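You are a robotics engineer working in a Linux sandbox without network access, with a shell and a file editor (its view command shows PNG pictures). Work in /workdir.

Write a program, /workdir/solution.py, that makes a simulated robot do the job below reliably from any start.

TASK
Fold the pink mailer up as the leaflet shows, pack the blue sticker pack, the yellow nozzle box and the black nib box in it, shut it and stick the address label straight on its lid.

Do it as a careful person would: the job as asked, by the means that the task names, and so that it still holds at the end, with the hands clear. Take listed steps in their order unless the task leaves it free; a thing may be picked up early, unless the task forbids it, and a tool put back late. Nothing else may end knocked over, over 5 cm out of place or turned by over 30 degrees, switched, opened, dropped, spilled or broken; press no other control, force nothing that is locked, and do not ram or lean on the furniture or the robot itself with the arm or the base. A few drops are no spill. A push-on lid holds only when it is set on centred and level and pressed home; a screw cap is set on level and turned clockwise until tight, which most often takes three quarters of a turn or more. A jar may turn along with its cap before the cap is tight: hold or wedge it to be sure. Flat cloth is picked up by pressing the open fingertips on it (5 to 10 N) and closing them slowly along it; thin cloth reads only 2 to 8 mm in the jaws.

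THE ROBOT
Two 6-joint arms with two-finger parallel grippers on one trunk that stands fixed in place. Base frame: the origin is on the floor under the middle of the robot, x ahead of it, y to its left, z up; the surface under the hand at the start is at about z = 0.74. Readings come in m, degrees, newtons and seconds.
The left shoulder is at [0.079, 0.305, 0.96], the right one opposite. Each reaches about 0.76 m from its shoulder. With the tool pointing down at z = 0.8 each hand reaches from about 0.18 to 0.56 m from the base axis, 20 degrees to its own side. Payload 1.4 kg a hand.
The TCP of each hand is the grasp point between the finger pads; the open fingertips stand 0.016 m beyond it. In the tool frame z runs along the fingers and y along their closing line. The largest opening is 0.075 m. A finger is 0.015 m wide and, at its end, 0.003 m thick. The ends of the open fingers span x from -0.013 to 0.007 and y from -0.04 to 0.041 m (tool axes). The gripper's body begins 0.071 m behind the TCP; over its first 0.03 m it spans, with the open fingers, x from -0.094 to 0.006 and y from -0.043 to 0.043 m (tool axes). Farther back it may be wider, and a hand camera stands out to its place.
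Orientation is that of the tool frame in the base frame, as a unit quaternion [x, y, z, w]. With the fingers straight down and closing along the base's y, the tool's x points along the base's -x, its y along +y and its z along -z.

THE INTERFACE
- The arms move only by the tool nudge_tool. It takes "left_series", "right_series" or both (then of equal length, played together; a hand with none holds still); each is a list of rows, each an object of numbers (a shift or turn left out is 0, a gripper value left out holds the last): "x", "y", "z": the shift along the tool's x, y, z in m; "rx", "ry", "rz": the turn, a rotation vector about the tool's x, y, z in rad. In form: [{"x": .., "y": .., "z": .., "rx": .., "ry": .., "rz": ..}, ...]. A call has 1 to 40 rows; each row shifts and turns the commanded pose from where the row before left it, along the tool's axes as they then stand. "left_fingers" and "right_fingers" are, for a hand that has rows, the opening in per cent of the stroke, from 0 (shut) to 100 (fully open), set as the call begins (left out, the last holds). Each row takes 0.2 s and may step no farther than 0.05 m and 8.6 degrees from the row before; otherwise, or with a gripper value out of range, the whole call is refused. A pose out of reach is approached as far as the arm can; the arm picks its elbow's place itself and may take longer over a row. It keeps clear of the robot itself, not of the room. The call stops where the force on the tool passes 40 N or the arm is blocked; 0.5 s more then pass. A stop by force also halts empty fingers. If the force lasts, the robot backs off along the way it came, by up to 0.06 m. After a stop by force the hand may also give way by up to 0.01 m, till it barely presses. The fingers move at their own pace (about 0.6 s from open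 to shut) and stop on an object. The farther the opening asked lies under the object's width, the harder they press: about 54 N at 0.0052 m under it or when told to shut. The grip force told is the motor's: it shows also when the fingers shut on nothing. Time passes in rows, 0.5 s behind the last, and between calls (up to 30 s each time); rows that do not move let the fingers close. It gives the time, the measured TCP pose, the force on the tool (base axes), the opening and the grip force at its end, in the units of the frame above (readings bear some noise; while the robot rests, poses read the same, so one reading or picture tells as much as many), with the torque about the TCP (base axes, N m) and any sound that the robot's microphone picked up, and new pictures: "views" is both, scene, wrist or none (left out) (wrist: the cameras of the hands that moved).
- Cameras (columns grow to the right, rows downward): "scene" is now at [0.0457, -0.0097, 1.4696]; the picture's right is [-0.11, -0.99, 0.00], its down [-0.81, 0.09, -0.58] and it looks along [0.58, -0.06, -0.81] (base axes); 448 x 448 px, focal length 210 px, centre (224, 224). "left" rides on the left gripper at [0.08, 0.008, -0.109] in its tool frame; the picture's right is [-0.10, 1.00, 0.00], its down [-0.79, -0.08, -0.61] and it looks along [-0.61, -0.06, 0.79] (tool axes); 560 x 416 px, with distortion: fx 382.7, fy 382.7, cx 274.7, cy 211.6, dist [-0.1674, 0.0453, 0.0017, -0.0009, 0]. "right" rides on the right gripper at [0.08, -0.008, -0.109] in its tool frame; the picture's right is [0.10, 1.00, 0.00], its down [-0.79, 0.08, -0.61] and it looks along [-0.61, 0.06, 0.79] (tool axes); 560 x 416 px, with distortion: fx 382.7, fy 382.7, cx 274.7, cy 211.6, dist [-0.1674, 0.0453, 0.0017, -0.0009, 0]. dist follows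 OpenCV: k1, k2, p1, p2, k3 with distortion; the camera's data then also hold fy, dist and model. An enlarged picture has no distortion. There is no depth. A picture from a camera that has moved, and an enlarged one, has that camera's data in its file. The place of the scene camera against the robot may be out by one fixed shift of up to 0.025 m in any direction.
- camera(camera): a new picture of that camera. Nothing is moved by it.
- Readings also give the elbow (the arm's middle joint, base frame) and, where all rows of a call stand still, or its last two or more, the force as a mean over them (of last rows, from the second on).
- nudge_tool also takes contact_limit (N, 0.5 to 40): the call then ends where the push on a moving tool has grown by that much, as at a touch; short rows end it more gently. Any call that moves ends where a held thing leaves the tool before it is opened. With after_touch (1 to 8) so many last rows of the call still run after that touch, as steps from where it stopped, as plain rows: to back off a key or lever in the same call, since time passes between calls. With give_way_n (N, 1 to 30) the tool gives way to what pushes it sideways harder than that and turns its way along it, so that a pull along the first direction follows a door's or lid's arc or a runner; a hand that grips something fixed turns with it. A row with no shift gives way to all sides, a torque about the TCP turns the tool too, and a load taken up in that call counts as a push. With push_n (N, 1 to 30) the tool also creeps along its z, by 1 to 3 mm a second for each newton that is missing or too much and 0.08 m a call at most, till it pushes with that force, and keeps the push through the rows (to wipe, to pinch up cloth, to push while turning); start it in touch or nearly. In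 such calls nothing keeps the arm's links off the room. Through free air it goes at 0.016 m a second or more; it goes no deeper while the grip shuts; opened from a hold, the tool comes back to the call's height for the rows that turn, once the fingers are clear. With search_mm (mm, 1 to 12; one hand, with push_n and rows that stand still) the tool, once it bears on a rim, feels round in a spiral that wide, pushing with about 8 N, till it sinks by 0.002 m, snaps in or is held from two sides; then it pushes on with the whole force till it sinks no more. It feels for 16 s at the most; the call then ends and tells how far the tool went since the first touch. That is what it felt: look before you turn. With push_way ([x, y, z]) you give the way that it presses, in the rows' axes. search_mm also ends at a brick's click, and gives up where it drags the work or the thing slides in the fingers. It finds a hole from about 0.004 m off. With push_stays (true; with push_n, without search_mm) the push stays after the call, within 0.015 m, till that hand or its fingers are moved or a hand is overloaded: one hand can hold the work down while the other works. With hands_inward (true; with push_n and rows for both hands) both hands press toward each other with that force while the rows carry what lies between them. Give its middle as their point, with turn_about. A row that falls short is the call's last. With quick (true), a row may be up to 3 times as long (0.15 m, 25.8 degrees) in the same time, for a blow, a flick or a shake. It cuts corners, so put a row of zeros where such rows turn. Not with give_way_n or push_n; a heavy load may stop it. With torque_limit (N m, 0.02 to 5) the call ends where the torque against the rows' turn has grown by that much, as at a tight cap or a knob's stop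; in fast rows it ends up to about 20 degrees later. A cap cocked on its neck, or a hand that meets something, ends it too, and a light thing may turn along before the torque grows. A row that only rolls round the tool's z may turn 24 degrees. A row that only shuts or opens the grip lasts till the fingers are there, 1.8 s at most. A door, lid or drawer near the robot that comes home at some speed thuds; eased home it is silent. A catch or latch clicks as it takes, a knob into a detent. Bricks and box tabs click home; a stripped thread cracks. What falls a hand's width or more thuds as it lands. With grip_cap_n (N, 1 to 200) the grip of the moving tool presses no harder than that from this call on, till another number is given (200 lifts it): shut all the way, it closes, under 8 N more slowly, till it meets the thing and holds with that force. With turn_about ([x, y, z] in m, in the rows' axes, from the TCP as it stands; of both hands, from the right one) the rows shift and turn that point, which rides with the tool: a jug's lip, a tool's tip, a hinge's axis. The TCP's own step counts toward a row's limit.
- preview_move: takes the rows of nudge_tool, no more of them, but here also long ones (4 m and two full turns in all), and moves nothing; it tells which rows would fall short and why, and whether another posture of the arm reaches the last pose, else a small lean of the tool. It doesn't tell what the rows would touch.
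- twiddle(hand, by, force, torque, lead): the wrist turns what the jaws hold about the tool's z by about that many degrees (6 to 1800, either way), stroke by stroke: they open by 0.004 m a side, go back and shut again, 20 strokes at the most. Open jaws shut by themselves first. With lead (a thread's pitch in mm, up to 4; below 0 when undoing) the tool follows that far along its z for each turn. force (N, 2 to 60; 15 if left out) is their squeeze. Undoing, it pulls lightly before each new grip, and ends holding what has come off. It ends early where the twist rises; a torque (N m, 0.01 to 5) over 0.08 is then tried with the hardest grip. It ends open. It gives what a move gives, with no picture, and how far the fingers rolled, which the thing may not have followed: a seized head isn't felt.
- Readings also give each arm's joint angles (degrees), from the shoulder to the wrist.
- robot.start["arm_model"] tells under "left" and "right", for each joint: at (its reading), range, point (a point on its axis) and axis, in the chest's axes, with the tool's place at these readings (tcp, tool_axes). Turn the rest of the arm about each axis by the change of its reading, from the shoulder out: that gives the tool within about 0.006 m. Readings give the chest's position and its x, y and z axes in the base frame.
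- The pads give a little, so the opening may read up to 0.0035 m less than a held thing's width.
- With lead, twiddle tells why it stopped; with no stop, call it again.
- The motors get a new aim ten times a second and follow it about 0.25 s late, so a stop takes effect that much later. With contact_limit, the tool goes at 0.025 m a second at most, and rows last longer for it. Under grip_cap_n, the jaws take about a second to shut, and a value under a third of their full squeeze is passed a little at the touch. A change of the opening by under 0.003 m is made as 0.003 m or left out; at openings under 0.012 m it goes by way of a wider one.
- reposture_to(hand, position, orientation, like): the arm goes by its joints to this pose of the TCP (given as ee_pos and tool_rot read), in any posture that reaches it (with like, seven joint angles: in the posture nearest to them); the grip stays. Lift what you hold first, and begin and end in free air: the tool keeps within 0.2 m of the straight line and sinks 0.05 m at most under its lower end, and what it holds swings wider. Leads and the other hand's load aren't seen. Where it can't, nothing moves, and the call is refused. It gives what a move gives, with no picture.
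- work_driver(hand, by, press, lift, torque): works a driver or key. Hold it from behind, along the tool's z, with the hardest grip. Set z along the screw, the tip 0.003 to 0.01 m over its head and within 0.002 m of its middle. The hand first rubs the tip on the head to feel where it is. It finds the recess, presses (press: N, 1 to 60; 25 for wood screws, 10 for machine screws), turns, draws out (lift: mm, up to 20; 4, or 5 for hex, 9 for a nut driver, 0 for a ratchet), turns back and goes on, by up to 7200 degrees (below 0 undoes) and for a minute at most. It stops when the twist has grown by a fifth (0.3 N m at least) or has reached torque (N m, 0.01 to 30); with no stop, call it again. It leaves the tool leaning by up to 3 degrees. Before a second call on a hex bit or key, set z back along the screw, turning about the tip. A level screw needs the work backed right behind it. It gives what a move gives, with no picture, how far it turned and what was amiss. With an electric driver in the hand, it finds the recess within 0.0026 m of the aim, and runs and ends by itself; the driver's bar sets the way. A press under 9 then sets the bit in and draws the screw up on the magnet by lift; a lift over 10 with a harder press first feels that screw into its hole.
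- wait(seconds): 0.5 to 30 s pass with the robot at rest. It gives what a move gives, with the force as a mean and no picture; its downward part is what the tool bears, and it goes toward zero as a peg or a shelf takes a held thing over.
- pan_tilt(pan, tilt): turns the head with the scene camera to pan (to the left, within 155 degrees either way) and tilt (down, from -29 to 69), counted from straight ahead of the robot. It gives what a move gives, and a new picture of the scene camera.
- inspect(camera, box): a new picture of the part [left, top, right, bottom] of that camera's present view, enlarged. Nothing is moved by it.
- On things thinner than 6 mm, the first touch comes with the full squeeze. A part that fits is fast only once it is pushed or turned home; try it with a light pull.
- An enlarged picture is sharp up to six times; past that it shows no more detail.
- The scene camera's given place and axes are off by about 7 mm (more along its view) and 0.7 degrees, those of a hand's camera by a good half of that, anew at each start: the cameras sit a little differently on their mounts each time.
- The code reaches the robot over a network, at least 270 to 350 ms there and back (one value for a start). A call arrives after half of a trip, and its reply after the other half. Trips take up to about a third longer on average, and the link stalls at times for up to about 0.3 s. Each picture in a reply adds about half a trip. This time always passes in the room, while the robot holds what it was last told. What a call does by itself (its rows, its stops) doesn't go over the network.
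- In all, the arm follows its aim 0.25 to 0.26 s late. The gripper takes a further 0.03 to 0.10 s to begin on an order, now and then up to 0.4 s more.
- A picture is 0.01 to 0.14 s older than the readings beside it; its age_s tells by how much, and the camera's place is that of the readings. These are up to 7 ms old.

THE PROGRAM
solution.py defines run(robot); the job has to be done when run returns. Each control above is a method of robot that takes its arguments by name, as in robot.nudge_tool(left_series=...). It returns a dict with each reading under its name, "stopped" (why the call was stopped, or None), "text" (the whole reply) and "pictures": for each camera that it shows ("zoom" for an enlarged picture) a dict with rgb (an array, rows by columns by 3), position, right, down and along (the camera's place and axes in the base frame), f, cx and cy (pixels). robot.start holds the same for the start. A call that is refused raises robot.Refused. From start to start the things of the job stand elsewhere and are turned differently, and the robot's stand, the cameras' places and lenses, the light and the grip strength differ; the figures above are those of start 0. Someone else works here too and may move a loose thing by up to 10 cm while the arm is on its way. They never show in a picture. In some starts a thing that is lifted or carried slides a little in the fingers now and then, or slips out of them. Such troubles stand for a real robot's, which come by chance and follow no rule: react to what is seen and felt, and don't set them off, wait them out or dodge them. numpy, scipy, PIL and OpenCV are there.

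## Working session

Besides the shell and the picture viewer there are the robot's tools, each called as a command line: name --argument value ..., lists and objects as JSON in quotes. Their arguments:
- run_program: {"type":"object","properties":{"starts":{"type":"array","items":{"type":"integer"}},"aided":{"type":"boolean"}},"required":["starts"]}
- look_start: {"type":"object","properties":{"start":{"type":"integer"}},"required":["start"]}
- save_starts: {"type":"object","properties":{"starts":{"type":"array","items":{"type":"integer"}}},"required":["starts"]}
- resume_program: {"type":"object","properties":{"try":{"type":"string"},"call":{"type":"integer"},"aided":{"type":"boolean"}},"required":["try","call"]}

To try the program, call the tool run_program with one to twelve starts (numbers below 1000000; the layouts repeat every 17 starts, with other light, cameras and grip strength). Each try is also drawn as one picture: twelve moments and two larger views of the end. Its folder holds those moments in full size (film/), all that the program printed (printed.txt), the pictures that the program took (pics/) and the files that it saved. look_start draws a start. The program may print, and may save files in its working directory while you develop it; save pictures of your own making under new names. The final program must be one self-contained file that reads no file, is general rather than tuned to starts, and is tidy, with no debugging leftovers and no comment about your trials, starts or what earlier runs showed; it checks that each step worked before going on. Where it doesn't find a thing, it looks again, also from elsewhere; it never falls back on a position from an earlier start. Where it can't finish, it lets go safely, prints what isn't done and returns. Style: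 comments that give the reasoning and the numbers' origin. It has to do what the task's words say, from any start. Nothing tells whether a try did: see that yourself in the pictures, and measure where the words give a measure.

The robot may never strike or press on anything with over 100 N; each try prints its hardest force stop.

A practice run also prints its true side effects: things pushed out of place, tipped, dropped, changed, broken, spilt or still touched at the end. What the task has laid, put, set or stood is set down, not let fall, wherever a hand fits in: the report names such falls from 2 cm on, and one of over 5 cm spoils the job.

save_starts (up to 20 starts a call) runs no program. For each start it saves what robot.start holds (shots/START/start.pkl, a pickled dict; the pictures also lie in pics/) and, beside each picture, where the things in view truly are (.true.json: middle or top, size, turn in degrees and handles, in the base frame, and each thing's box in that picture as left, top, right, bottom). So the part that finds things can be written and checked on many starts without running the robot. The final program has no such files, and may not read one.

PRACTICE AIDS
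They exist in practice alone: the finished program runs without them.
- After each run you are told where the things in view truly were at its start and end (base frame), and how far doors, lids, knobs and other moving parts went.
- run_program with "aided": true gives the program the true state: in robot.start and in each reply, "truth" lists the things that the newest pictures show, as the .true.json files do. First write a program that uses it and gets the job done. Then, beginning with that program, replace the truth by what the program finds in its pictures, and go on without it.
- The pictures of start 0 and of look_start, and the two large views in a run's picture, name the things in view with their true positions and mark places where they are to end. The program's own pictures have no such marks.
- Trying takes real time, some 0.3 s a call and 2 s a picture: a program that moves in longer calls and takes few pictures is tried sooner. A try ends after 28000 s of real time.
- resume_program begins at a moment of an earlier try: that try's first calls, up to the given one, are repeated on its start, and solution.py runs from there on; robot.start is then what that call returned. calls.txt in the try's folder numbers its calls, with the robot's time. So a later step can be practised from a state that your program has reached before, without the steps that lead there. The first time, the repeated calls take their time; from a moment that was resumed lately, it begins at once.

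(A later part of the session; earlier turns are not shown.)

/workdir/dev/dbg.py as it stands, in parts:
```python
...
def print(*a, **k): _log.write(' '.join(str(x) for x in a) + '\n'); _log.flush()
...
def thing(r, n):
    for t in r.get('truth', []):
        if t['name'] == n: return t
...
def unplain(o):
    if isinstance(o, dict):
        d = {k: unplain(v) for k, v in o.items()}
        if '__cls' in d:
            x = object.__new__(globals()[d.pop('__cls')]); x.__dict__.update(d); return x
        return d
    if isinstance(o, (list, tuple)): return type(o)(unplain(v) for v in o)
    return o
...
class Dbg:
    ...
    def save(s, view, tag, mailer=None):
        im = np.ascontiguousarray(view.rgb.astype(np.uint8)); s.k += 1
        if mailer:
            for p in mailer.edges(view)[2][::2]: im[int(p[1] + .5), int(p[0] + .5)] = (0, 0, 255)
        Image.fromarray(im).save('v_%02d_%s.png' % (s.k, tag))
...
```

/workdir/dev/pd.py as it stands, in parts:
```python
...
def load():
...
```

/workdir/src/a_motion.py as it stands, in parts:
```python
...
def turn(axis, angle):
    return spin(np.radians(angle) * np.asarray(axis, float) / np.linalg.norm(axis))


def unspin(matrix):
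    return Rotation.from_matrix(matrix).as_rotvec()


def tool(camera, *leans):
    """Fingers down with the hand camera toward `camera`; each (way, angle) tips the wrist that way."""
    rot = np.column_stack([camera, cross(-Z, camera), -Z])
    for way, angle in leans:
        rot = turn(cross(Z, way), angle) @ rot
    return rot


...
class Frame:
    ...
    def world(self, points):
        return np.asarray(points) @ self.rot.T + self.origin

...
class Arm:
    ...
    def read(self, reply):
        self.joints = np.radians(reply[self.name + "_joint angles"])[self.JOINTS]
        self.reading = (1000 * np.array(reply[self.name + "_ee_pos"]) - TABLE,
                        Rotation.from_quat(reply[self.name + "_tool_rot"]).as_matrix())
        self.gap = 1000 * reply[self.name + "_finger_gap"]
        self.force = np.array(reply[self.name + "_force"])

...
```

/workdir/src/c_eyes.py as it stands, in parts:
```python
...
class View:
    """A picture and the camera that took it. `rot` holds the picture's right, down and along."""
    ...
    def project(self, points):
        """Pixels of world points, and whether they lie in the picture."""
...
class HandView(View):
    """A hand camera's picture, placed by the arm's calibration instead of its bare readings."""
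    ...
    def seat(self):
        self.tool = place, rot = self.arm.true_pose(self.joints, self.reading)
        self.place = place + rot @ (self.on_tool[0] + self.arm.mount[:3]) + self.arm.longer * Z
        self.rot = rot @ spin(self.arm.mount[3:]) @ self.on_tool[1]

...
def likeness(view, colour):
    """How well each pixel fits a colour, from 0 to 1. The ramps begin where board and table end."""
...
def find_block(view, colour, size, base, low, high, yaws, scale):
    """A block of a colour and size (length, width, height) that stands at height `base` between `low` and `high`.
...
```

resume_program --try "055_start7" --call 143 --aided true

```text
start 7: the program ran to its end; ended at 645 s after 122 calls; force stops 0; side effects: none; picture: runs/060_start7/film.png
truly, at the start (base frame, m): pink mailer middle [0.413, -0.044, 0.741], turned -105.0 degrees; blue sticker pack middle [0.563, -0.487, 0.756], turned 86.0 degrees; pink mailer inside top [0.417, -0.046, 0.743], turned -105.0 degrees; yellow nozzle box middle [0.478, -0.48, 0.756], turned 86.0 degrees; black nib box middle [0.648, -0.494, 0.756], turned 86.0 degrees; address label middle [0.404, 0.274, 0.815], turned -82.0 degrees; pink mailer right inner wall middle [0.356, -0.253, 0.741], turned to 0.0 degrees (shut 90.0, open 0.0); label feeder middle [0.442, 0.279, 0.777], turned -82.0 degrees; pink mailer right wall top middle [0.366, -0.216, 0.741], turned to 0.0 degrees (shut 90.0, open 0.0); pink mailer right front ear middle [0.284, -0.143, 0.741], turned to -0.0 degrees (shut 90.0, open 0.0); pink mailer right outer wall middle [0.377, -0.179, 0.741], turned to 0.0 degrees (shut 90.0, open 0.0); pink mailer right back ear middle [0.474, -0.194, 0.741], turned to 0.0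 degrees (shut 90.0, open 0.0); pink mailer left inner wall middle [0.469, 0.164, 0.741], turned to 0.0 degrees (shut 90.0, open 0.0); pink mailer left front ear middle [0.352, 0.105, 0.741], turned to -0.0 degrees (shut 90.0, open 0.0); pink mailer front wall middle [0.317, -0.019, 0.741], turned to 0.0 degrees (shut 90.0, open 0.0); pink mailer left wall top middle [0.459, 0.127, 0.741], turned to 0.0 degrees (shut 90.0, open 0.0)
truly, at the end (base frame, m): pink mailer middle [0.41, -0.01, 0.741], turned -88.0 degrees; blue sticker pack middle [0.411, 0.044, 0.751], turned 179.0 degrees; pink mailer inside top [0.414, -0.01, 0.743], turned -88.0 degrees; yellow nozzle box middle [0.413, -0.019, 0.751], turned -179.0 degrees; black nib box middle [0.587, -0.521, 0.756], turned 49.0 degrees; address label middle [0.404, 0.274, 0.815], turned -82.0 degrees; order goods board middle [0.539, -0.485, 0.744], turned 87.0 degrees; label feeder middle [0.442, 0.279, 0.777], turned -82.0 degrees
truly, parts that move: pink mailer right inner wall turns from 90 (shut) to 0 (open) degrees: 0 at the start, 0 to 109.6 on the way, 89.2 at the end; pink mailer right wall top turns from 90 (shut) to 0 (open) degrees: 0 at the start, 0 to 98.1 on the way, 90.3 at the end; pink mailer right front ear turns from 90 (shut) to 0 (open) degrees: -0 at the start, -0 to 93.4 on the way, 89.6 at the end; pink mailer right outer wall turns from 90 (shut) to 0 (open) degrees: 0 at the start, 0 to 90.4 on the way, 89.6 at the end; pink mailer right back ear turns from 90 (shut) to 0 (open) degrees: 0 at the start, 0 to 94.9 on the way, 89.6 at the end; pink mailer left inner wall turns from 90 (shut) to 0 (open) degrees: 0 at the start, 0 to 110 on the way, 95.6 at the end; pink mailer left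 front ear turns from 90 (shut) to 0 (open) degrees: -0 at the start, -0 to 95.8 on the way, 89.6 at the end; pink mailer front wall turns from 90 (shut) to 0 (open) degrees: 0 at the start, 0 to 89.3 on the way, 89.3 at the end
```

```bash
cd /workdir; cut -c1-150 runs/060*/log.txt | tail -n +8
```

```text
[158]held r(102,34,41.2)F(-0,1,10)g2  |1,4 y-1 t0
[159]ready l(-225,22,70.7)F(1,1,3)g44 r(102,34,41.2)F(-1,1,9)g2  |1,4 y-1 t0
[160]up l(-101,22,111.5)F(-3,-2,2)g44 r(102,34,41.2)F(-1,2,9)g2 Li=18 Lo=81 Lt=15 |1,4 y-1 t1
[161]75 l(-71,19,81.5)F(-1,-1,4)g44 r(102,34,41.1)F(-1,1,8)g2 Li=36 Lo=90 Lt=47 |1,4 y-1 t0
[162]120 l(-80,21,58.2)F(3,1,5)g44 r(102,34,41.1)F(0,2,10)g2 Lfe=89 Li=62 Lo=88 Lt=72 |1,4 y-1 t0
[163]14 l(-106,23,43.2)F(-0,1,5)g31 r(102,34,41.1)F(1,2,9)g2 Li=68 Lt=77 |1,4 y-1 t0
[164]0 l(-104,25,34.4)F(-2,-2,4)g25 r(102,34,41.1)F(-1,1,9)g2 Li=84 Lo=89 |1,4 y-1 t0
[165]squeezed l(-105,27,36.0)F(-8,-5,8)g11 r(104,34,41.2)F(2,2,8)g2 Li=110 Lo=90 Lt=70 |4,5 y-1 t0
[166]eased l(-100,28,32.5)F(-0,-0,1)g9 r(104,34,41.1)F(0,1,9)g2  |4,5 y-1 t0
[167]0 l(-97,-39,85.2)F(-2,-6,22)g9 r(104,34,41.6)F(1,-0,9)g2  |4,5 y-1 t0
[168]0 l(-98,-40,82.3)F(-2,-8,27)g9 r(104,35,41.6)F(1,0,8)g2  |4,5 y-1 t0
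[169]0 l(-100,-41,78.2)F(-1,-9,28)g9 r(104,35,41.6)F(1,1,9)g2 Lt=71 |4,5 y-1 t0
[170]12 l(-99,-42,76.7)F(-3,-4,27)g12 r(104,34,41.6)F(1,0,9)g2 Li=108 |4,5 y-2 t0
[171]0 l(-101,-42,76.5)F(-0,-4,26)g9 r(104,34,41.6)F(0,1,10)g2 Li=104 Lt=76 |4,5 y-2 t0
  !! 172 heard: click, click
[173]squeezed l(-102,23,31.9)F(-8,-5,7)g9 r(105,36,41.4)F(3,1,10)g2 Li=99 Lt=82 Rbe=91 |6,7 y-1 t2
[174]eased l(-99,22,27.7)F(4,2,-3)g10 r(105,36,41.5)F(1,-0,8)g2  |7,5 y0 t1
[175]0 l(-97,-43,80.4)F(-1,-3,10)g10 r(105,36,41.4)F(0,1,9)g2  |7,5 y0 t0
[178]letgo l(-97,-44,79.4)F(1,-4,18)g9 r(103,36,42.3)F(-0,1,-1)g40  |7,5 y-1 t0
[179]ready r(230,23,64.8)F(1,0,3)g44 l(-97,-43,79.4)F(0,-3,18)g9 fW=88 |7,5 y-1 t0
[180]up r(104,23,104.3)F(2,2,-2)g44 l(-97,-43,79.4)F(0,-3,18)g9 Ro=86 |7,5 y-1 t0
[181]75 r(75,25,76.8)F(3,-3,6)g44 l(-97,-43,79.3)F(-0,-3,20)g9 Ri=22 Ro=90 Rt=65 |7,5 y0 t0
[182]120 r(82,25,54.8)F(-1,-2,4)g44 l(-97,-43,79.3)F(-1,-3,18)g9 Ri=31 Rt=98 |7,6 y0 t0
[183]14 r(110,27,40.1)F(2,-1,3)g32 l(-97,-43,79.4)F(-1,-1,16)g9 Rfe=91 Ri=45 Ro=89 |7,5 y-1 t0
[184]0 r(109,30,32.1)F(3,-3,3)g26 l(-97,-43,79.3)F(-0,-3,19)g9 Ri=62 |7,5 y-1 t0
[185]squeezed r(109,36,34.4)F(9,-5,8)g10 l(-99,-42,79.2)F(-1,-2,18)g9 Li=96 Lt=84 Ri=110 Ro=90 Rt=70 |2,9 y1 t0
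  !! 186 heard: click, click
[186]eased r(106,33,30.2)F(-0,-1,-0)g10 l(-99,-42,79.1)F(-1,-2,17)g9 Rbe=90 Ri=100 Rt=80 |3,8 y0 t0
[187]0 r(103,-34,79.1)F(1,-3,18)g10 l(-99,-42,79.0)F(-1,-1,18)g9 Ri=96 Rt=84 |3,8 y0 t0
[191]rolled l(-98,21,122.3)F(-0,-1,-3)g36 r(106,31,115.5)F(-1,1,-4)g36 Ri=89 Rt=90 |9,10 y2 t0
[193]look  |1,-1 y0 t0
    seen [421.  -8.] y1.9 moved [ 8. 11.] share 0.67
== lock the side walls: call 193 t=488
    [193] blue [391. -93.] -88 s0.00 
    [195] blue [ 574. -485.] 86 s0.98 err [-0.9 -1.7] -0.0
    [196] blue [ 570. -493.] 86 s0.87 err [1.6 6.5] -0.0
[198]held r(477,133,15.9)F(2,3,5)g52  |1,-1 y0 t0
[199]over r(-47,-9,111.4)F(-1,2,-0)g52 bW=89 fW=89 |1,-1 y0 t0
[200]down r(-49,-11,11.8)F(2,-1,7)g52  |1,-1 y0 t0
[204]look 
    seen [420.  -8.] y1.8 moved [-0. -1.] share 0.62
    [204] blue [420.  39.] 2 s0.75 err [ 0.7 -1.1] -0.8
    [204] yell [390. -93.] -88 s0.00 
    [206] yell [ 490. -478.] 86 s0.95 err [-1.9 -1.2] -0.0
    [207] yell [ 484. -486.] 86 s0.85 err [2.6 6.2] -0.0
[209]held r(465,53,12.7)F(-2,-4,7)g47 
[210]over r(8,-10,106.0)F(1,-2,0)g47 
[211]down r(9,-10,6.7)F(2,-3,6)g47 
[215]look 
    seen [420.  -8.] y1.9 moved [0. 0.] share 0.63
    [215] yell [422. -17.] 2 s0.92 err [1.3 0.6] -1.0
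    [215] blac [416.  51.] -16 s0.31 err [456.4 382.6] -78.0
    [217] blac [ 658. -492.] 86 s0.56 err [-0.9 -1.2] -0.0
[219]ontop r(495,222,24.5)F(-4,-8,14)g35 
[220]drawn r(489,147,26.0)F(1,7,5)g35 
[223]look 
    seen [420.  -8.] y1.9 moved [-0. -0.] share 0.64
    [223] blac [416.  49.] -10 s0.31 err [502.9 276.5] -86.0
    [225] blac [ 602. -492.] 84 s0.62 err [-1.2 -2.2] -0.0
[227]ontop r(492,165,24.3)F(-2,-7,14)g35 
[228]drawn r(491,141,25.9)F(1,5,4)g35 
[231]look 
    seen [420.  -8.] y1.9 moved [ 0. -0.] share 0.63
    [231] blac [416.  49.] -10 s0.30 err [506.6 266.9] -86.0
    [233] blac [ 592. -494.] 85 s0.58 err [-0.7 -3.2] -1.0
[235]ontop r(493,155,24.2)F(-3,-6,15)g35 
[236]drawn r(493,140,25.9)F(2,7,3)g35 
[239]look 
    seen [420.  -8.] y1.9 moved [-0.  0.] share 0.63
    [239] blac [416.  49.] -10 s0.31 err [509.6 261.5] -86.0
    [241] blac [ 585. -496.] 85 s0.59 err [-0.2 -2.6] -1.0
    [242] blac [ 561. -471.] 84 s0.78 err [ 26.3 -25. ] -0.0
[244]held r(454,123,13.5)F(-1,-5,5)g0 
[248]look 
    seen [420.  -8.] y1.9 moved [ 0. -0.] share 0.64
    [248] blac [416.  49.] -10 s0.31 err [513.5 262.2] -87.0
    [250] blac [ 585. -502.] 83 s0.57 err [-0.3 -1.1] -0.0
[252]ontop r(499,147,24.5)F(-2,-4,14)g36 
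[253]drawn r(500,134,25.8)F(1,5,5)g36 
[256]look 
    seen [420.  -8.] y2.0 moved [0. 0.] share 0.63
    [256] blac [416.  51.] -16 s0.31 err [488.7 310.3] -81.0
    [258] blac [ 580. -504.] 83 s0.57 err [-0.4 -0.6] -0.0
    [259] blac [ 556. -479.] 80 s0.80 err [ 27.6 -21.1] 3.0
[261]held r(464,128,13.6)F(-2,-4,3)g0 
[265]look 
    seen [420.  -8.] y2.0 moved [-0.  0.] share 0.63
    [265] blac [416.  51.] -16 s0.30 err [499.5 331.1] 65.0
FAILED the black nib box is not packed
```

```bash
cd /workdir; sed -n '/^class View/,/^class Mailer/p;/^class HandView/,/^def calibrate/p;/^def likeness/,/^def find_table/p' src/c_eyes.py; python3 - <<'E'
import pickle,numpy as np
from PIL import Image
P,_=pickle.load(open('runs/060_start7/keep.pkl','rb'))
ims=[p['pic']['rgb'] for p in P if p['n'] in (196,242) ]+[np.array(Image.fromarray(p['pic']['rgb']).resize((416,416))) for p in P if p['n'] in (241,)]
Image.fromarray(np.hstack(ims).astype(np.uint8)).save('/tmp/a.png')
E
```

```text
class View:
    """A picture and the camera that took it. `rot` holds the picture's right, down and along."""

    def __init__(self, picture):
        self.lens = [picture["f"], picture.get("fy", picture["f"])], [picture["cx"] - 0.5, picture["cy"] - 0.5]
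        self.dist = picture.get("dist", np.zeros(5))
        self.place = 1000 * np.array(picture["position"]) - TABLE
        self.rot = spin(unspin(np.column_stack([picture[key] for key in ("right", "down", "along")])))
        self.rgb = cv2.GaussianBlur(picture["rgb"].astype(np.float32), (0, 0), 0.8)
        self.light = self.rgb.sum(2) + 30
        # The cameras squeeze highlights, which bleaches sunlit card; the logarithm undoes that.
        self.hue = -np.log(1 - self.rgb.transpose(2, 0, 1) / 262)
        self.hue /= self.hue.sum(0) + 0.2
        red, green, blue = self.hue
        self.pink = red + blue - 2 * green
        self.pink[(self.rgb[..., 0] > 248) & (red > 0.95 * green)] = 2 * PINK

    def shift_by(self, motion, pivot):
        """Correct the camera's place by a shift and a rotation vector about `pivot`."""
        rot = spin(motion[3:])
        self.place, self.rot = pivot + rot @ (self.place - pivot) + motion[:3], rot @ self.rot

    def project(self, points):
        """Pixels of world points, and whether they lie in the picture."""
        seen = (points - self.place) @ self.rot
        depth = np.maximum(seen[..., 2], 1.0)
        x, y = seen[..., 0] / depth, seen[..., 1] / depth
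        k1, k2, p1, p2 = self.dist[:4]
        square = np.minimum(x * x + y * y, 2.0)
        radial = 1 + k1 * square + k2 * square * square
        pixels = np.stack([x * radial + 2 * p1 * x * y + p2 * (square + 2 * x * x),
                           y * radial + 2 * p2 * x * y + p1 * (square + 2 * y * y)], -1) * self.lens[0] + self.lens[1]
        return pixels, (depth > 20) & (pixels > 4).all(-1) & (pixels < np.array(self.light.shape[::-1]) - 5).all(-1)

    @staticmethod
    def sample(image, pixels):
        return map_coordinates(image, [pixels[..., 1], pixels[..., 0]], order=1, mode="nearest")

    def plan(self, image, height, corner, size, scale):
        """`image` drawn on the level plane at `height`; rows run along x, columns along y, from `corner`."""
        x, y = np.meshgrid(*(c + np.arange(0, s, scale) for c, s in zip(corner, size)), indexing="ij")
        pixels, seen = self.project(np.stack([x, y, np.full(x.shape, height)], -1))
        pixels = np.where(seen[..., None], pixels, -9).astype(np.float32)
        return cv2.remap(image, pixels, None, cv2.INTER_LINEAR)


def edge_table(step=5.0):
    """Points along each panel's outline: panel, place, outward normal and the crease it lies on."""
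    table = []
    for key, (_, _, _, outline) in PANELS.items():
        creases = {k: p[1:3] for k, p in PANELS.items() if p[0] and key in (k, p[0])}
        for a, b in zip(outline, np.roll(outline, -1, 0)):
            length = np.linalg.norm(b - a)
            on = [k for k, (point, axis) in creases.items()
                  if max(np.linalg.norm(cross(p - point, axis)) for p in (a, b)) < 2]
            for t in np.arange(step / 2, length - 2, step):
                point = a + (b - a) * t / length
                if not (key == "front" and abs(point[0]) < 13):     # the thumb notch
                    table.append((key, point, cross((b - a) / length, Z), on[0] if on else None))
    return table


EDGES = edge_table()


def lineage(key):
    """The creases between the floor and a panel."""
    return [key] + lineage(PANELS[key][0]) if PANELS[key][0] else []


class Mailer:
class HandView(View):
    """A hand camera's picture, placed by the arm's calibration instead of its bare readings."""

    def __init__(self, picture, arm):
        super().__init__(picture)
        self.arm, self.joints, self.reading, self.gap = arm, arm.joints, arm.reading, arm.gap
        self.on_tool = (self.place - arm.reading[0]) @ arm.reading[1], arm.reading[1].T @ self.rot
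        self.seat()

    def seat(self):
        self.tool = place, rot = self.arm.true_pose(self.joints, self.reading)
        self.place = place + rot @ (self.on_tool[0] + self.arm.mount[:3]) + self.arm.longer * Z
        self.rot = rot @ spin(self.arm.mount[3:]) @ self.on_tool[1]

    def tips(self):
        """The pixels at which the front corners of the two fingertips should be."""
        corners = [TIP + vec(6, side * (self.gap / 2 + 1.5), 0) for side in NAME]
        return self.project(corners @ self.tool[1].T + self.tool[0])[0]


def seen_tips(views):
    """The apexes of the dark fingers in a hand's pictures; they stay put while the background changes."""
    light = np.percentile([view.light for view in views], 75, axis=0).astype(np.float32)
    found = []
    for left, top in (views[0].tips() - [26, 24]).astype(int):
        window = cv2.resize(light[top:top + 64, left:left + 52], None, fx=4, fy=4, interpolation=cv2.INTER_CUBIC)
        dark = window < (np.percentile(window, 8) + np.median(window[:40])) / 2
        _, labels, stats, _ = cv2.connectedComponentsWithStats(dark.astype(np.uint8))
        label = 1 + stats[1:, 4].argmax()
        row = stats[label, 1]
        columns = np.nonzero(labels[min(row + 10, 255)] == label)[0]
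        # 2.5 px under its apex a finger is 9 px wide; any other shape is something else.
        good = 28 <= len(columns) <= 44
        found.append((left + columns.mean() / 4 - 0.4, top + row / 4 - 0.5) if good else (np.nan, np.nan))
    return np.array(found)


def calibrate(arms, views, box):
def likeness(view, colour):
    """How well each pixel fits a colour, from 0 to 1. The ramps begin where board and table end."""
    def ramp(values, none, full):
        return ((values - none) / (full - none)).clip(0, 1)
    red, green, blue = view.hue
    if colour == "blue":
        return ramp(blue - np.maximum(red, green), 0.02, 0.12)
    if colour == "yellow":              # the board is orange: much like yellow, but redder
        return ramp(green - blue - 0.5 * (red - green - 0.1).clip(0), 0.11, 0.21)
    bright = np.log(view.light / np.median(view.light))
    # Gloss can make black as bright as the table, but never as green.
    grey = ramp(red - blue, 0.2, 0.1) * ramp(blue - red, 0.16, 0.08) * ramp(view.pink, 0.14, 0.07)
    black = grey * (ramp(view.pink, -0.06, -0.02) * ramp(bright, 0.5, 0.1) + ramp(bright, -0.1, -0.7)) / 2
    if colour == "black":
        return black
    # White counts most against the black of the feeder and the pink of the lid.
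    return (ramp(bright, -0.3, 0.5) + 1 - black - ramp(view.pink, 0.05, 0.15)).clip(0) / 2


def find_block(view, colour, size, base, low, high, yaws, scale):
    """A block of a colour and size (length, width, height) that stands at height `base` between `low` and `high`.

    Returns its frame, with V along its length, and by how much it stands out: 1 at best.
    """
    length, width, height = size
    reach, image = int((np.hypot(length, width) / 2 + 8) / scale), likeness(view, colour)
    corner, extent = low[:2] - reach * scale, (high - low)[:2].clip(0) + (2 * reach + 0.5) * scale
    # Closing wipes out the print. Its side faces show in one plan or the other, but not in both.
    top, foot = (cv2.morphologyEx(view.plan(image, z, corner, extent, scale),
                                  cv2.MORPH_CLOSE, np.ones((int(13 / scale) | 1,) * 2)) for z in (base + height, base))
    x, y = scale * np.mgrid[-reach:reach + 1, -reach:reach + 1].astype(np.float32)
    best = (None, -np.inf)
    for yaw in yaws:
        beyond = np.maximum(abs(x * cos(yaw) + y * sin(yaw)) - length / 2, abs(y * cos(yaw) - x * sin(yaw)) - width / 2)
        inside, outline = ((0.5 + (margin - beyond) / scale).clip(0, 1).astype(np.float32) for margin in (0, 8))
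        score = (cv2.matchTemplate(top, inside / inside.sum(), cv2.TM_CCORR)
                 - cv2.matchTemplate(np.minimum(top, foot), (outline - inside) / (outline - inside).sum(), cv2.TM_CCORR))
        peak, (column, row) = cv2.minMaxLoc(score)[1::2]
        if peak > best[1]:
            best = Frame(*(corner + scale * vec(row + reach, column + reach)), yaw), peak
    return best


def find_table(view):
```

View /tmp/a.png

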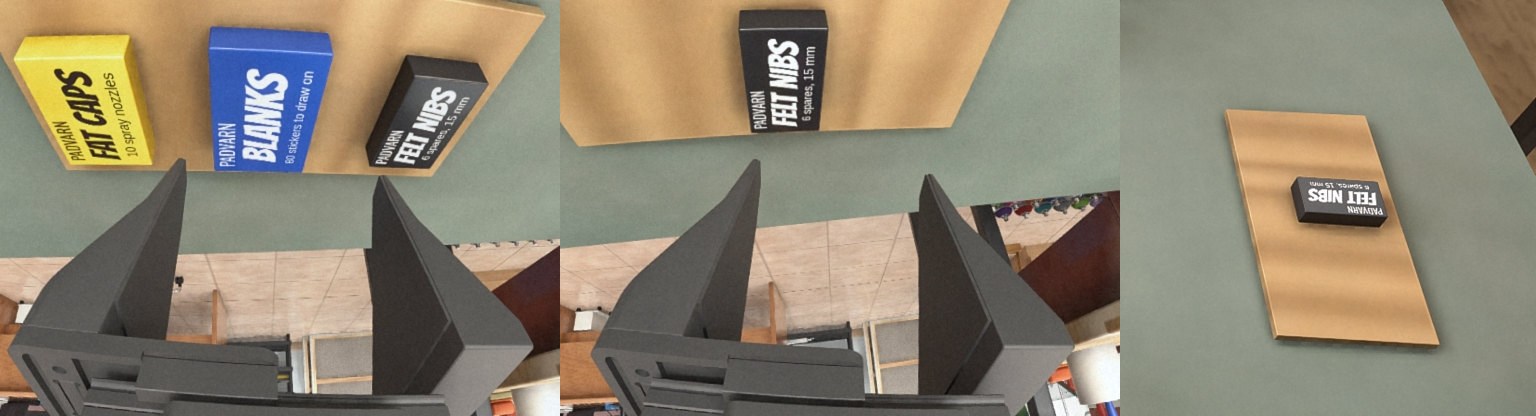

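```bash
cd /workdir; cat > dev/ld.py <<'E'
import pickle,sys,os,glob,numpy as np
def load(run):
    d=glob.glob('/workdir/runs/%s*'%run)[0]; n=int(d.split('start')[-1]); os.environ['MOCK']=str(n)
    sys.path.insert(0,'/workdir'); import solution as S
    P,start=pickle.load(open(d+'/keep.pkl','rb'))
    fs=sorted(glob.glob('/workdir/state/%d_*'%n),key=os.path.getmtime)
    st,arms,_,_,_=S.unplain(pickle.load(open(fs[-1],'rb')))
    return S,P,st,arms
E
python3 - <<'E'
import sys; sys.path.insert(0,'/workdir/dev')
from ld import *
from PIL import Image
S,P,st,arms=load('060')
p=[p for p in P if p['n']==242][0]; arm=arms[1]; arm.read(p['r']); v=S.HandView(p['pic'],arm)
print(p['r']['right_joint angles'],arm.reading[0],v.tool[0],v.place,p['pic']['position'],np.degrees(arm.offsets))
t=S.thing(p['r'],'black nib box'); c=st['gauge'].world(np.array(t['centre'])*1000-S.TABLE); print(c,v.project(c[None]+8*S.Z), S.View(p['pic']).project((np.array(t['centre'])*1000-S.TABLE)[None]+8*S.Z))
for base in (0,8):
    f,s=S.find_block(v,'black',(70,40,16),base,c-50,c+50,np.arange(70,100,2.),1.0); print(f.origin,f.yaw,s)
im=S.likeness(v,'black'); Image.fromarray((im*255).astype(np.uint8)).save('/tmp/a.png')
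E
```

```text
[-16.8, 75.3, 0.0, 21.1, 77.2, 110.5, 77.5] [ 575.1 -474.3   74.9] [ 581.3 -475.3   80.5] [ 577.5 -357.2  149.5] [ 0.6 -0.4  0.9] [ 0.1 -0.4  0.4 -2.3  1.8 -0. ]
[ 584.5 -498.6   16. ] (array([[282.9, 126.3]]), array([ True])) (array([[273.7, 140.1]]), array([ True]))
[ 557.5 -476.6    0. ] 88.0 0.8512095212936401
[ 557.5 -469.6    0. ] 88.0 0.7888367176055908
```

```bash
cd /workdir; python3 - <<'E'
import sys; sys.path.insert(0,'/workdir/dev')
from ld import *
import pickle
from PIL import Image
S,P,st,arms=load('060')
C={c['n']:c for c in pickle.load(open('runs/060_start7/calls.pkl','rb'))}
for n in (196,207,242,259):
    p=[p for p in P if p['n']==n][0]; print(n,p['pic'].get('age_s'),p['r']['right_joint angles'],C[n]['r']['t']-[C[k]['r']['t'] for k in range(n-1,n-5,-1) if 't' in C[k]['r']][0],len(C[n]['k']['right_series']))
print(C[238]['r']['right_joint angles'] if 'right_joint angles' in C[238]['r'] else C[237]['r']['right_joint angles'])
print(np.array([[1000*x['x'],1000*x['y'],1000*x['z'],57.3*x['rx'],57.3*x['ry'],57.3*x['rz']] for x in C[242]['k']['right_series']])[-5:])
print(C[242]['r']['text'][:700])
for n in (243,244,245): print(C[n]['r']['right_ee_pos'],C[n]['r']['right_joint angles'],C[n]['r']['right_force'],[t['centre'] for t in C[n]['r']['truth'] if 'black' in t['name']])
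E
```

```text
196 0.056 [-15.9, 65.0, 0.0, 39.7, 67.7, 110.3, 77.1] 5.899999999999977 15
207 0.052 [-17.4, 46.4, 0.0, 75.3, 54.7, 111.4, 75.5] 6.0 15
242 0.029 [-16.8, 75.3, 0.0, 21.1, 77.2, 110.5, 77.5] 6.0 15
259 0.031 [-17.5, 74.9, 0.0, 21.3, 77.9, 110.9, 78.7] 6.2000000000000455 16
[-45.6, 0.2, 0.0, 104.4, 65.5, 88.0, -44.9]
[[-0.7 26.6 10.4  1.4 -0.7  7.2]
 [ 2.8 26.7  9.8  1.4 -0.7  7.2]
 [ 8.  22.   9.8  0.8 -0.9  7.4]
 [10.1  2.1 27.   0.6  0.1 -0.1]
 [ 0.   0.   0.   0.   0.   0. ]]
t: 594.0
left_ee_pos: [0.2343, 0.5157, 0.985]
left_tool_rot: [-0.041, 0.995, 0.046, 0.072]
left_force: [-0.6, -0.7, -0.6]
left_wrist_torque: [-0.01, 0.02, 0.01]
left_finger_gap: 0.0365
left_gripper_force: 0.1
left_joint angles: [-46.2, -0.9, 0.0, 103.7, 67.5, 88.1, -41.4]
left_elbow: [0.0709, 0.3111, 1.2241]
right_ee_pos: [0.5751, -0.4743, 0.8149]
right_tool_rot: [0.727, 0.661, -0.126, 0.137]
right_force: [6.7, -2.4, -1.4]
right_wrist_torque: [0.06, 0.06, 0.03]
right_finger_gap: 0.0638
right_gripper_force: 0.0
right_joint angles: [-16.8, 75.3, 0.0, 21.1, 77.2, 110.5, 77.5]
right_elbow: [0.3238, -0.379, 1.0269]
right joints allow a turn about the tool's z of: [40.0, 0.0]
chest position: [0.0,
[0.544, -0.4511, 0.7703] [-14.5, 63.4, 0.0, 55.0, 58.5, 113.0, 81.0] [-10.3, 3.1, 15.4] [[0.578, -0.501, 0.756]]
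[0.5521, -0.4499, 0.7627] [-14.5, 64.3, 0.0, 55.0, 55.9, 111.9, 80.2] [-5.4, 0.8, 4.7] [[0.585, -0.503, 0.756]]
[0.5559, -0.4505, 0.7652] [-14.4, 64.1, 0.0, 54.8, 55.4, 112.1, 80.4] [-3.1, 0.6, 2.9] [[0.575, -0.503, 0.756]]
```

```bash
cd /workdir; python3 - <<'E'
import sys; sys.path.insert(0,'/workdir/dev')
from ld import *
import pickle,cv2
from PIL import Image
S,P,st,arms=load('060'); ims=[]
for n in (196,242,259):
    p=[p for p in P if p['n']==n][0]; arm=arms[1]; arm.read(p['r']); v=S.HandView(p['pic'],arm); im=np.ascontiguousarray(p['pic']['rgb']).copy()
    for t in p['r']['truth']:
        if 'mailer' in t['name']: continue
        print(n,t['name'],t['centre'],t['size'],t['yaw'],t.get('box'))
        c=np.array(t['centre'])*1000-S.TABLE; s=np.array(t['size'])*1000
        pts=st['gauge'].world(c+np.array([[a,b,1] for a,b in((1,1),(1,-1),(-1,-1),(-1,1))])*s/2@S.turn(S.Z,t['yaw']).T)
        cv2.polylines(im,[v.project(pts)[0].astype(np.int32)],True,(255,0,0))
    ims.append(im)
Image.fromarray(np.hstack(ims).astype(np.uint8)).save('/tmp/a.png')
E
cat runs/060_start7/pics/*242*json 2>/dev/null | head -30; ls runs/060_start7/pics | tail -22 | tr '\n' ' '
```

```text
196 blue sticker pack [0.563, -0.487, 0.756] [0.085, 0.052, 0.016] 86.0 None
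196 yellow nozzle box [0.478, -0.48, 0.756] [0.075, 0.048, 0.016] 86.0 None
196 black nib box [0.648, -0.494, 0.756] [0.07, 0.04, 0.016] 86.0 None
196 address label [0.404, 0.274, 0.815] [0.06, 0.09, 0.0] -82.0 None
196 order goods board [0.563, -0.487, 0.744] [0.13, 0.25, 0.008] 86.0 None
196 label feeder [0.442, 0.279, 0.777] [0.12, 0.118, 0.075] -82.0 None
242 blue sticker pack [0.411, 0.044, 0.751] [0.085, 0.052, 0.016] 179.0 None
242 yellow nozzle box [0.413, -0.019, 0.751] [0.075, 0.048, 0.016] -179.0 None
242 black nib box [0.575, -0.499, 0.756] [0.07, 0.04, 0.016] 84.0 None
242 address label [0.404, 0.274, 0.815] [0.06, 0.09, 0.0] -82.0 None
242 order goods board [0.564, -0.487, 0.744] [0.13, 0.25, 0.008] 86.0 None
242 label feeder [0.442, 0.279, 0.777] [0.12, 0.118, 0.075] -82.0 None
259 blue sticker pack [0.411, 0.044, 0.751] [0.085, 0.052, 0.016] 179.0 None
259 yellow nozzle box [0.413, -0.019, 0.751] [0.075, 0.048, 0.016] -179.0 None
259 black nib box [0.57, -0.505, 0.756] [0.07, 0.04, 0.016] 83.0 None
259 address label [0.404, 0.274, 0.815] [0.06, 0.09, 0.0] -82.0 None
259 order goods board [0.551, -0.486, 0.744] [0.13, 0.25, 0.008] 86.0 None
259 label feeder [0.442, 0.279, 0.777] [0.12, 0.118, 0.075] -82.0 None
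285_zoom.json 285_zoom.png 286_zoom.json 286_zoom.png 287_right.json 287_right.png 293_zoom.json 293_zoom.png 294_zoom.json 294_zoom.png 295_zoom.json 295_zoom.png 302_zoom.json 302_zoom.png 303_zoom.json 303_zoom.png 304_zoom.json 304_zoom.png 305_right.json 305_right.png 311_zoom.json 311_zoom.png 
```

View /tmp/a.png

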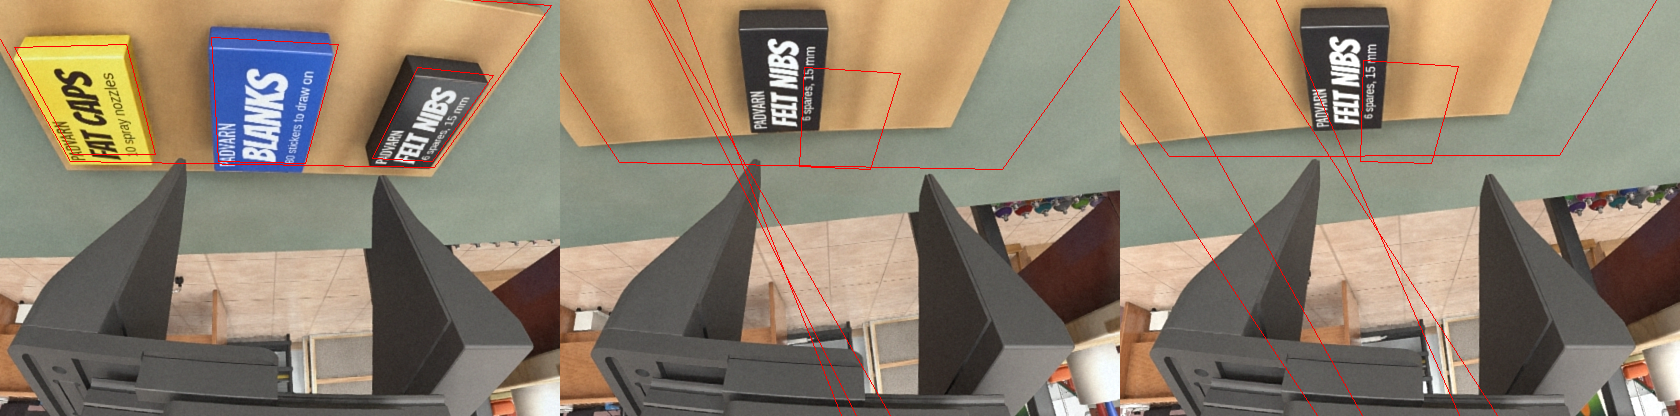

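```bash
cd /workdir; python3 - <<'E'
import sys; sys.path.insert(0,'/workdir/dev')
from ld import *
from scipy.optimize import least_squares
S,P,st,arms=load('060'); arm=arms[1]; base=arm.offsets.copy()
def corners(p,name):
    t=S.thing(p['r'],name); c=np.array(t['centre'])*1000-S.TABLE; s=np.array(t['size'])*1000
    return st['gauge'].world(c+np.array([[a,b,1] for a,b in((1,1),(1,-1),(-1,-1),(-1,1))])*s/2@S.turn(S.Z,t['yaw']).T)
for n,pix,sel in ((242,[(180,27),(268,27),(258,130),(192,133),(390,127),(20,147)],[('black nib box',[0,1,2,3]),('order goods board',[2,3])]),
   (196,[(210,48),(331,50),(302,171),(215,171),(433,176),(66,169),(22,52),(131,52)],[('blue sticker pack',[0,1,2,3]),('order goods board',[2,3]),('yellow nozzle box',[0,1])])):
    p=[p for p in P if p['n']==n][0]; arm.read(p['r']); arm.offsets=base.copy(); v=S.HandView(p['pic'],arm)
    pts=np.concatenate([corners(p,k)[i] for k,i in sel]); print(v.project(pts)[0].round().tolist()); t0=v.tool
    def res(x):
        arm.offsets=base+np.radians(x); v.seat(); return np.r_[(v.project(pts)[0]-pix).ravel(),0.3*x]
    r=least_squares(res,np.zeros(6)); res(r.x); print(n,r.x,np.sqrt((r.fun[:-6]**2).mean()),v.tool[0]+v.tool[1]@S.TIP-t0[0]-t0[1]@S.TIP,np.degrees(S.unspin(v.tool[1]@t0[1].T)))
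E
```

```text
[[245.0, 67.0], [340.0, 74.0], [310.0, 169.0], [240.0, 167.0], [443.0, 170.0], [59.0, 163.0]]
242 [-0.4 -0.8 -4.1 -1.  -2.1 -0.3] 1.1936947956291108 [21.4 -3.7 28.1] [ 0.2 -6.1  0.3]
[[212.0, 38.0], [338.0, 44.0], [306.0, 163.0], [218.0, 162.0], [435.0, 168.0], [71.0, 162.0], [15.0, 48.0], [126.0, 45.0]]
196 [-0.7  1.  -2.7  2.  -3.1 -0.8] 2.006677078124708 [1.  3.2 1.7] [ 3.  -0.3  0.5]
```

```bash
cd /workdir; python3 - <<'E'
import sys; sys.path.insert(0,'/workdir/dev')
from ld import *
from PIL import Image
S,P,st,arms=load('060')
p=[p for p in P if p['n']==215][0]; v=S.View(p['pic'])
Image.fromarray(np.hstack([p['pic']['rgb']]+[np.repeat((S.likeness(v,c)*255)[...,None],3,2) for c in ('black',)]).astype(np.uint8)).save('/tmp/a.png')
E
```

```text
(no output)
```

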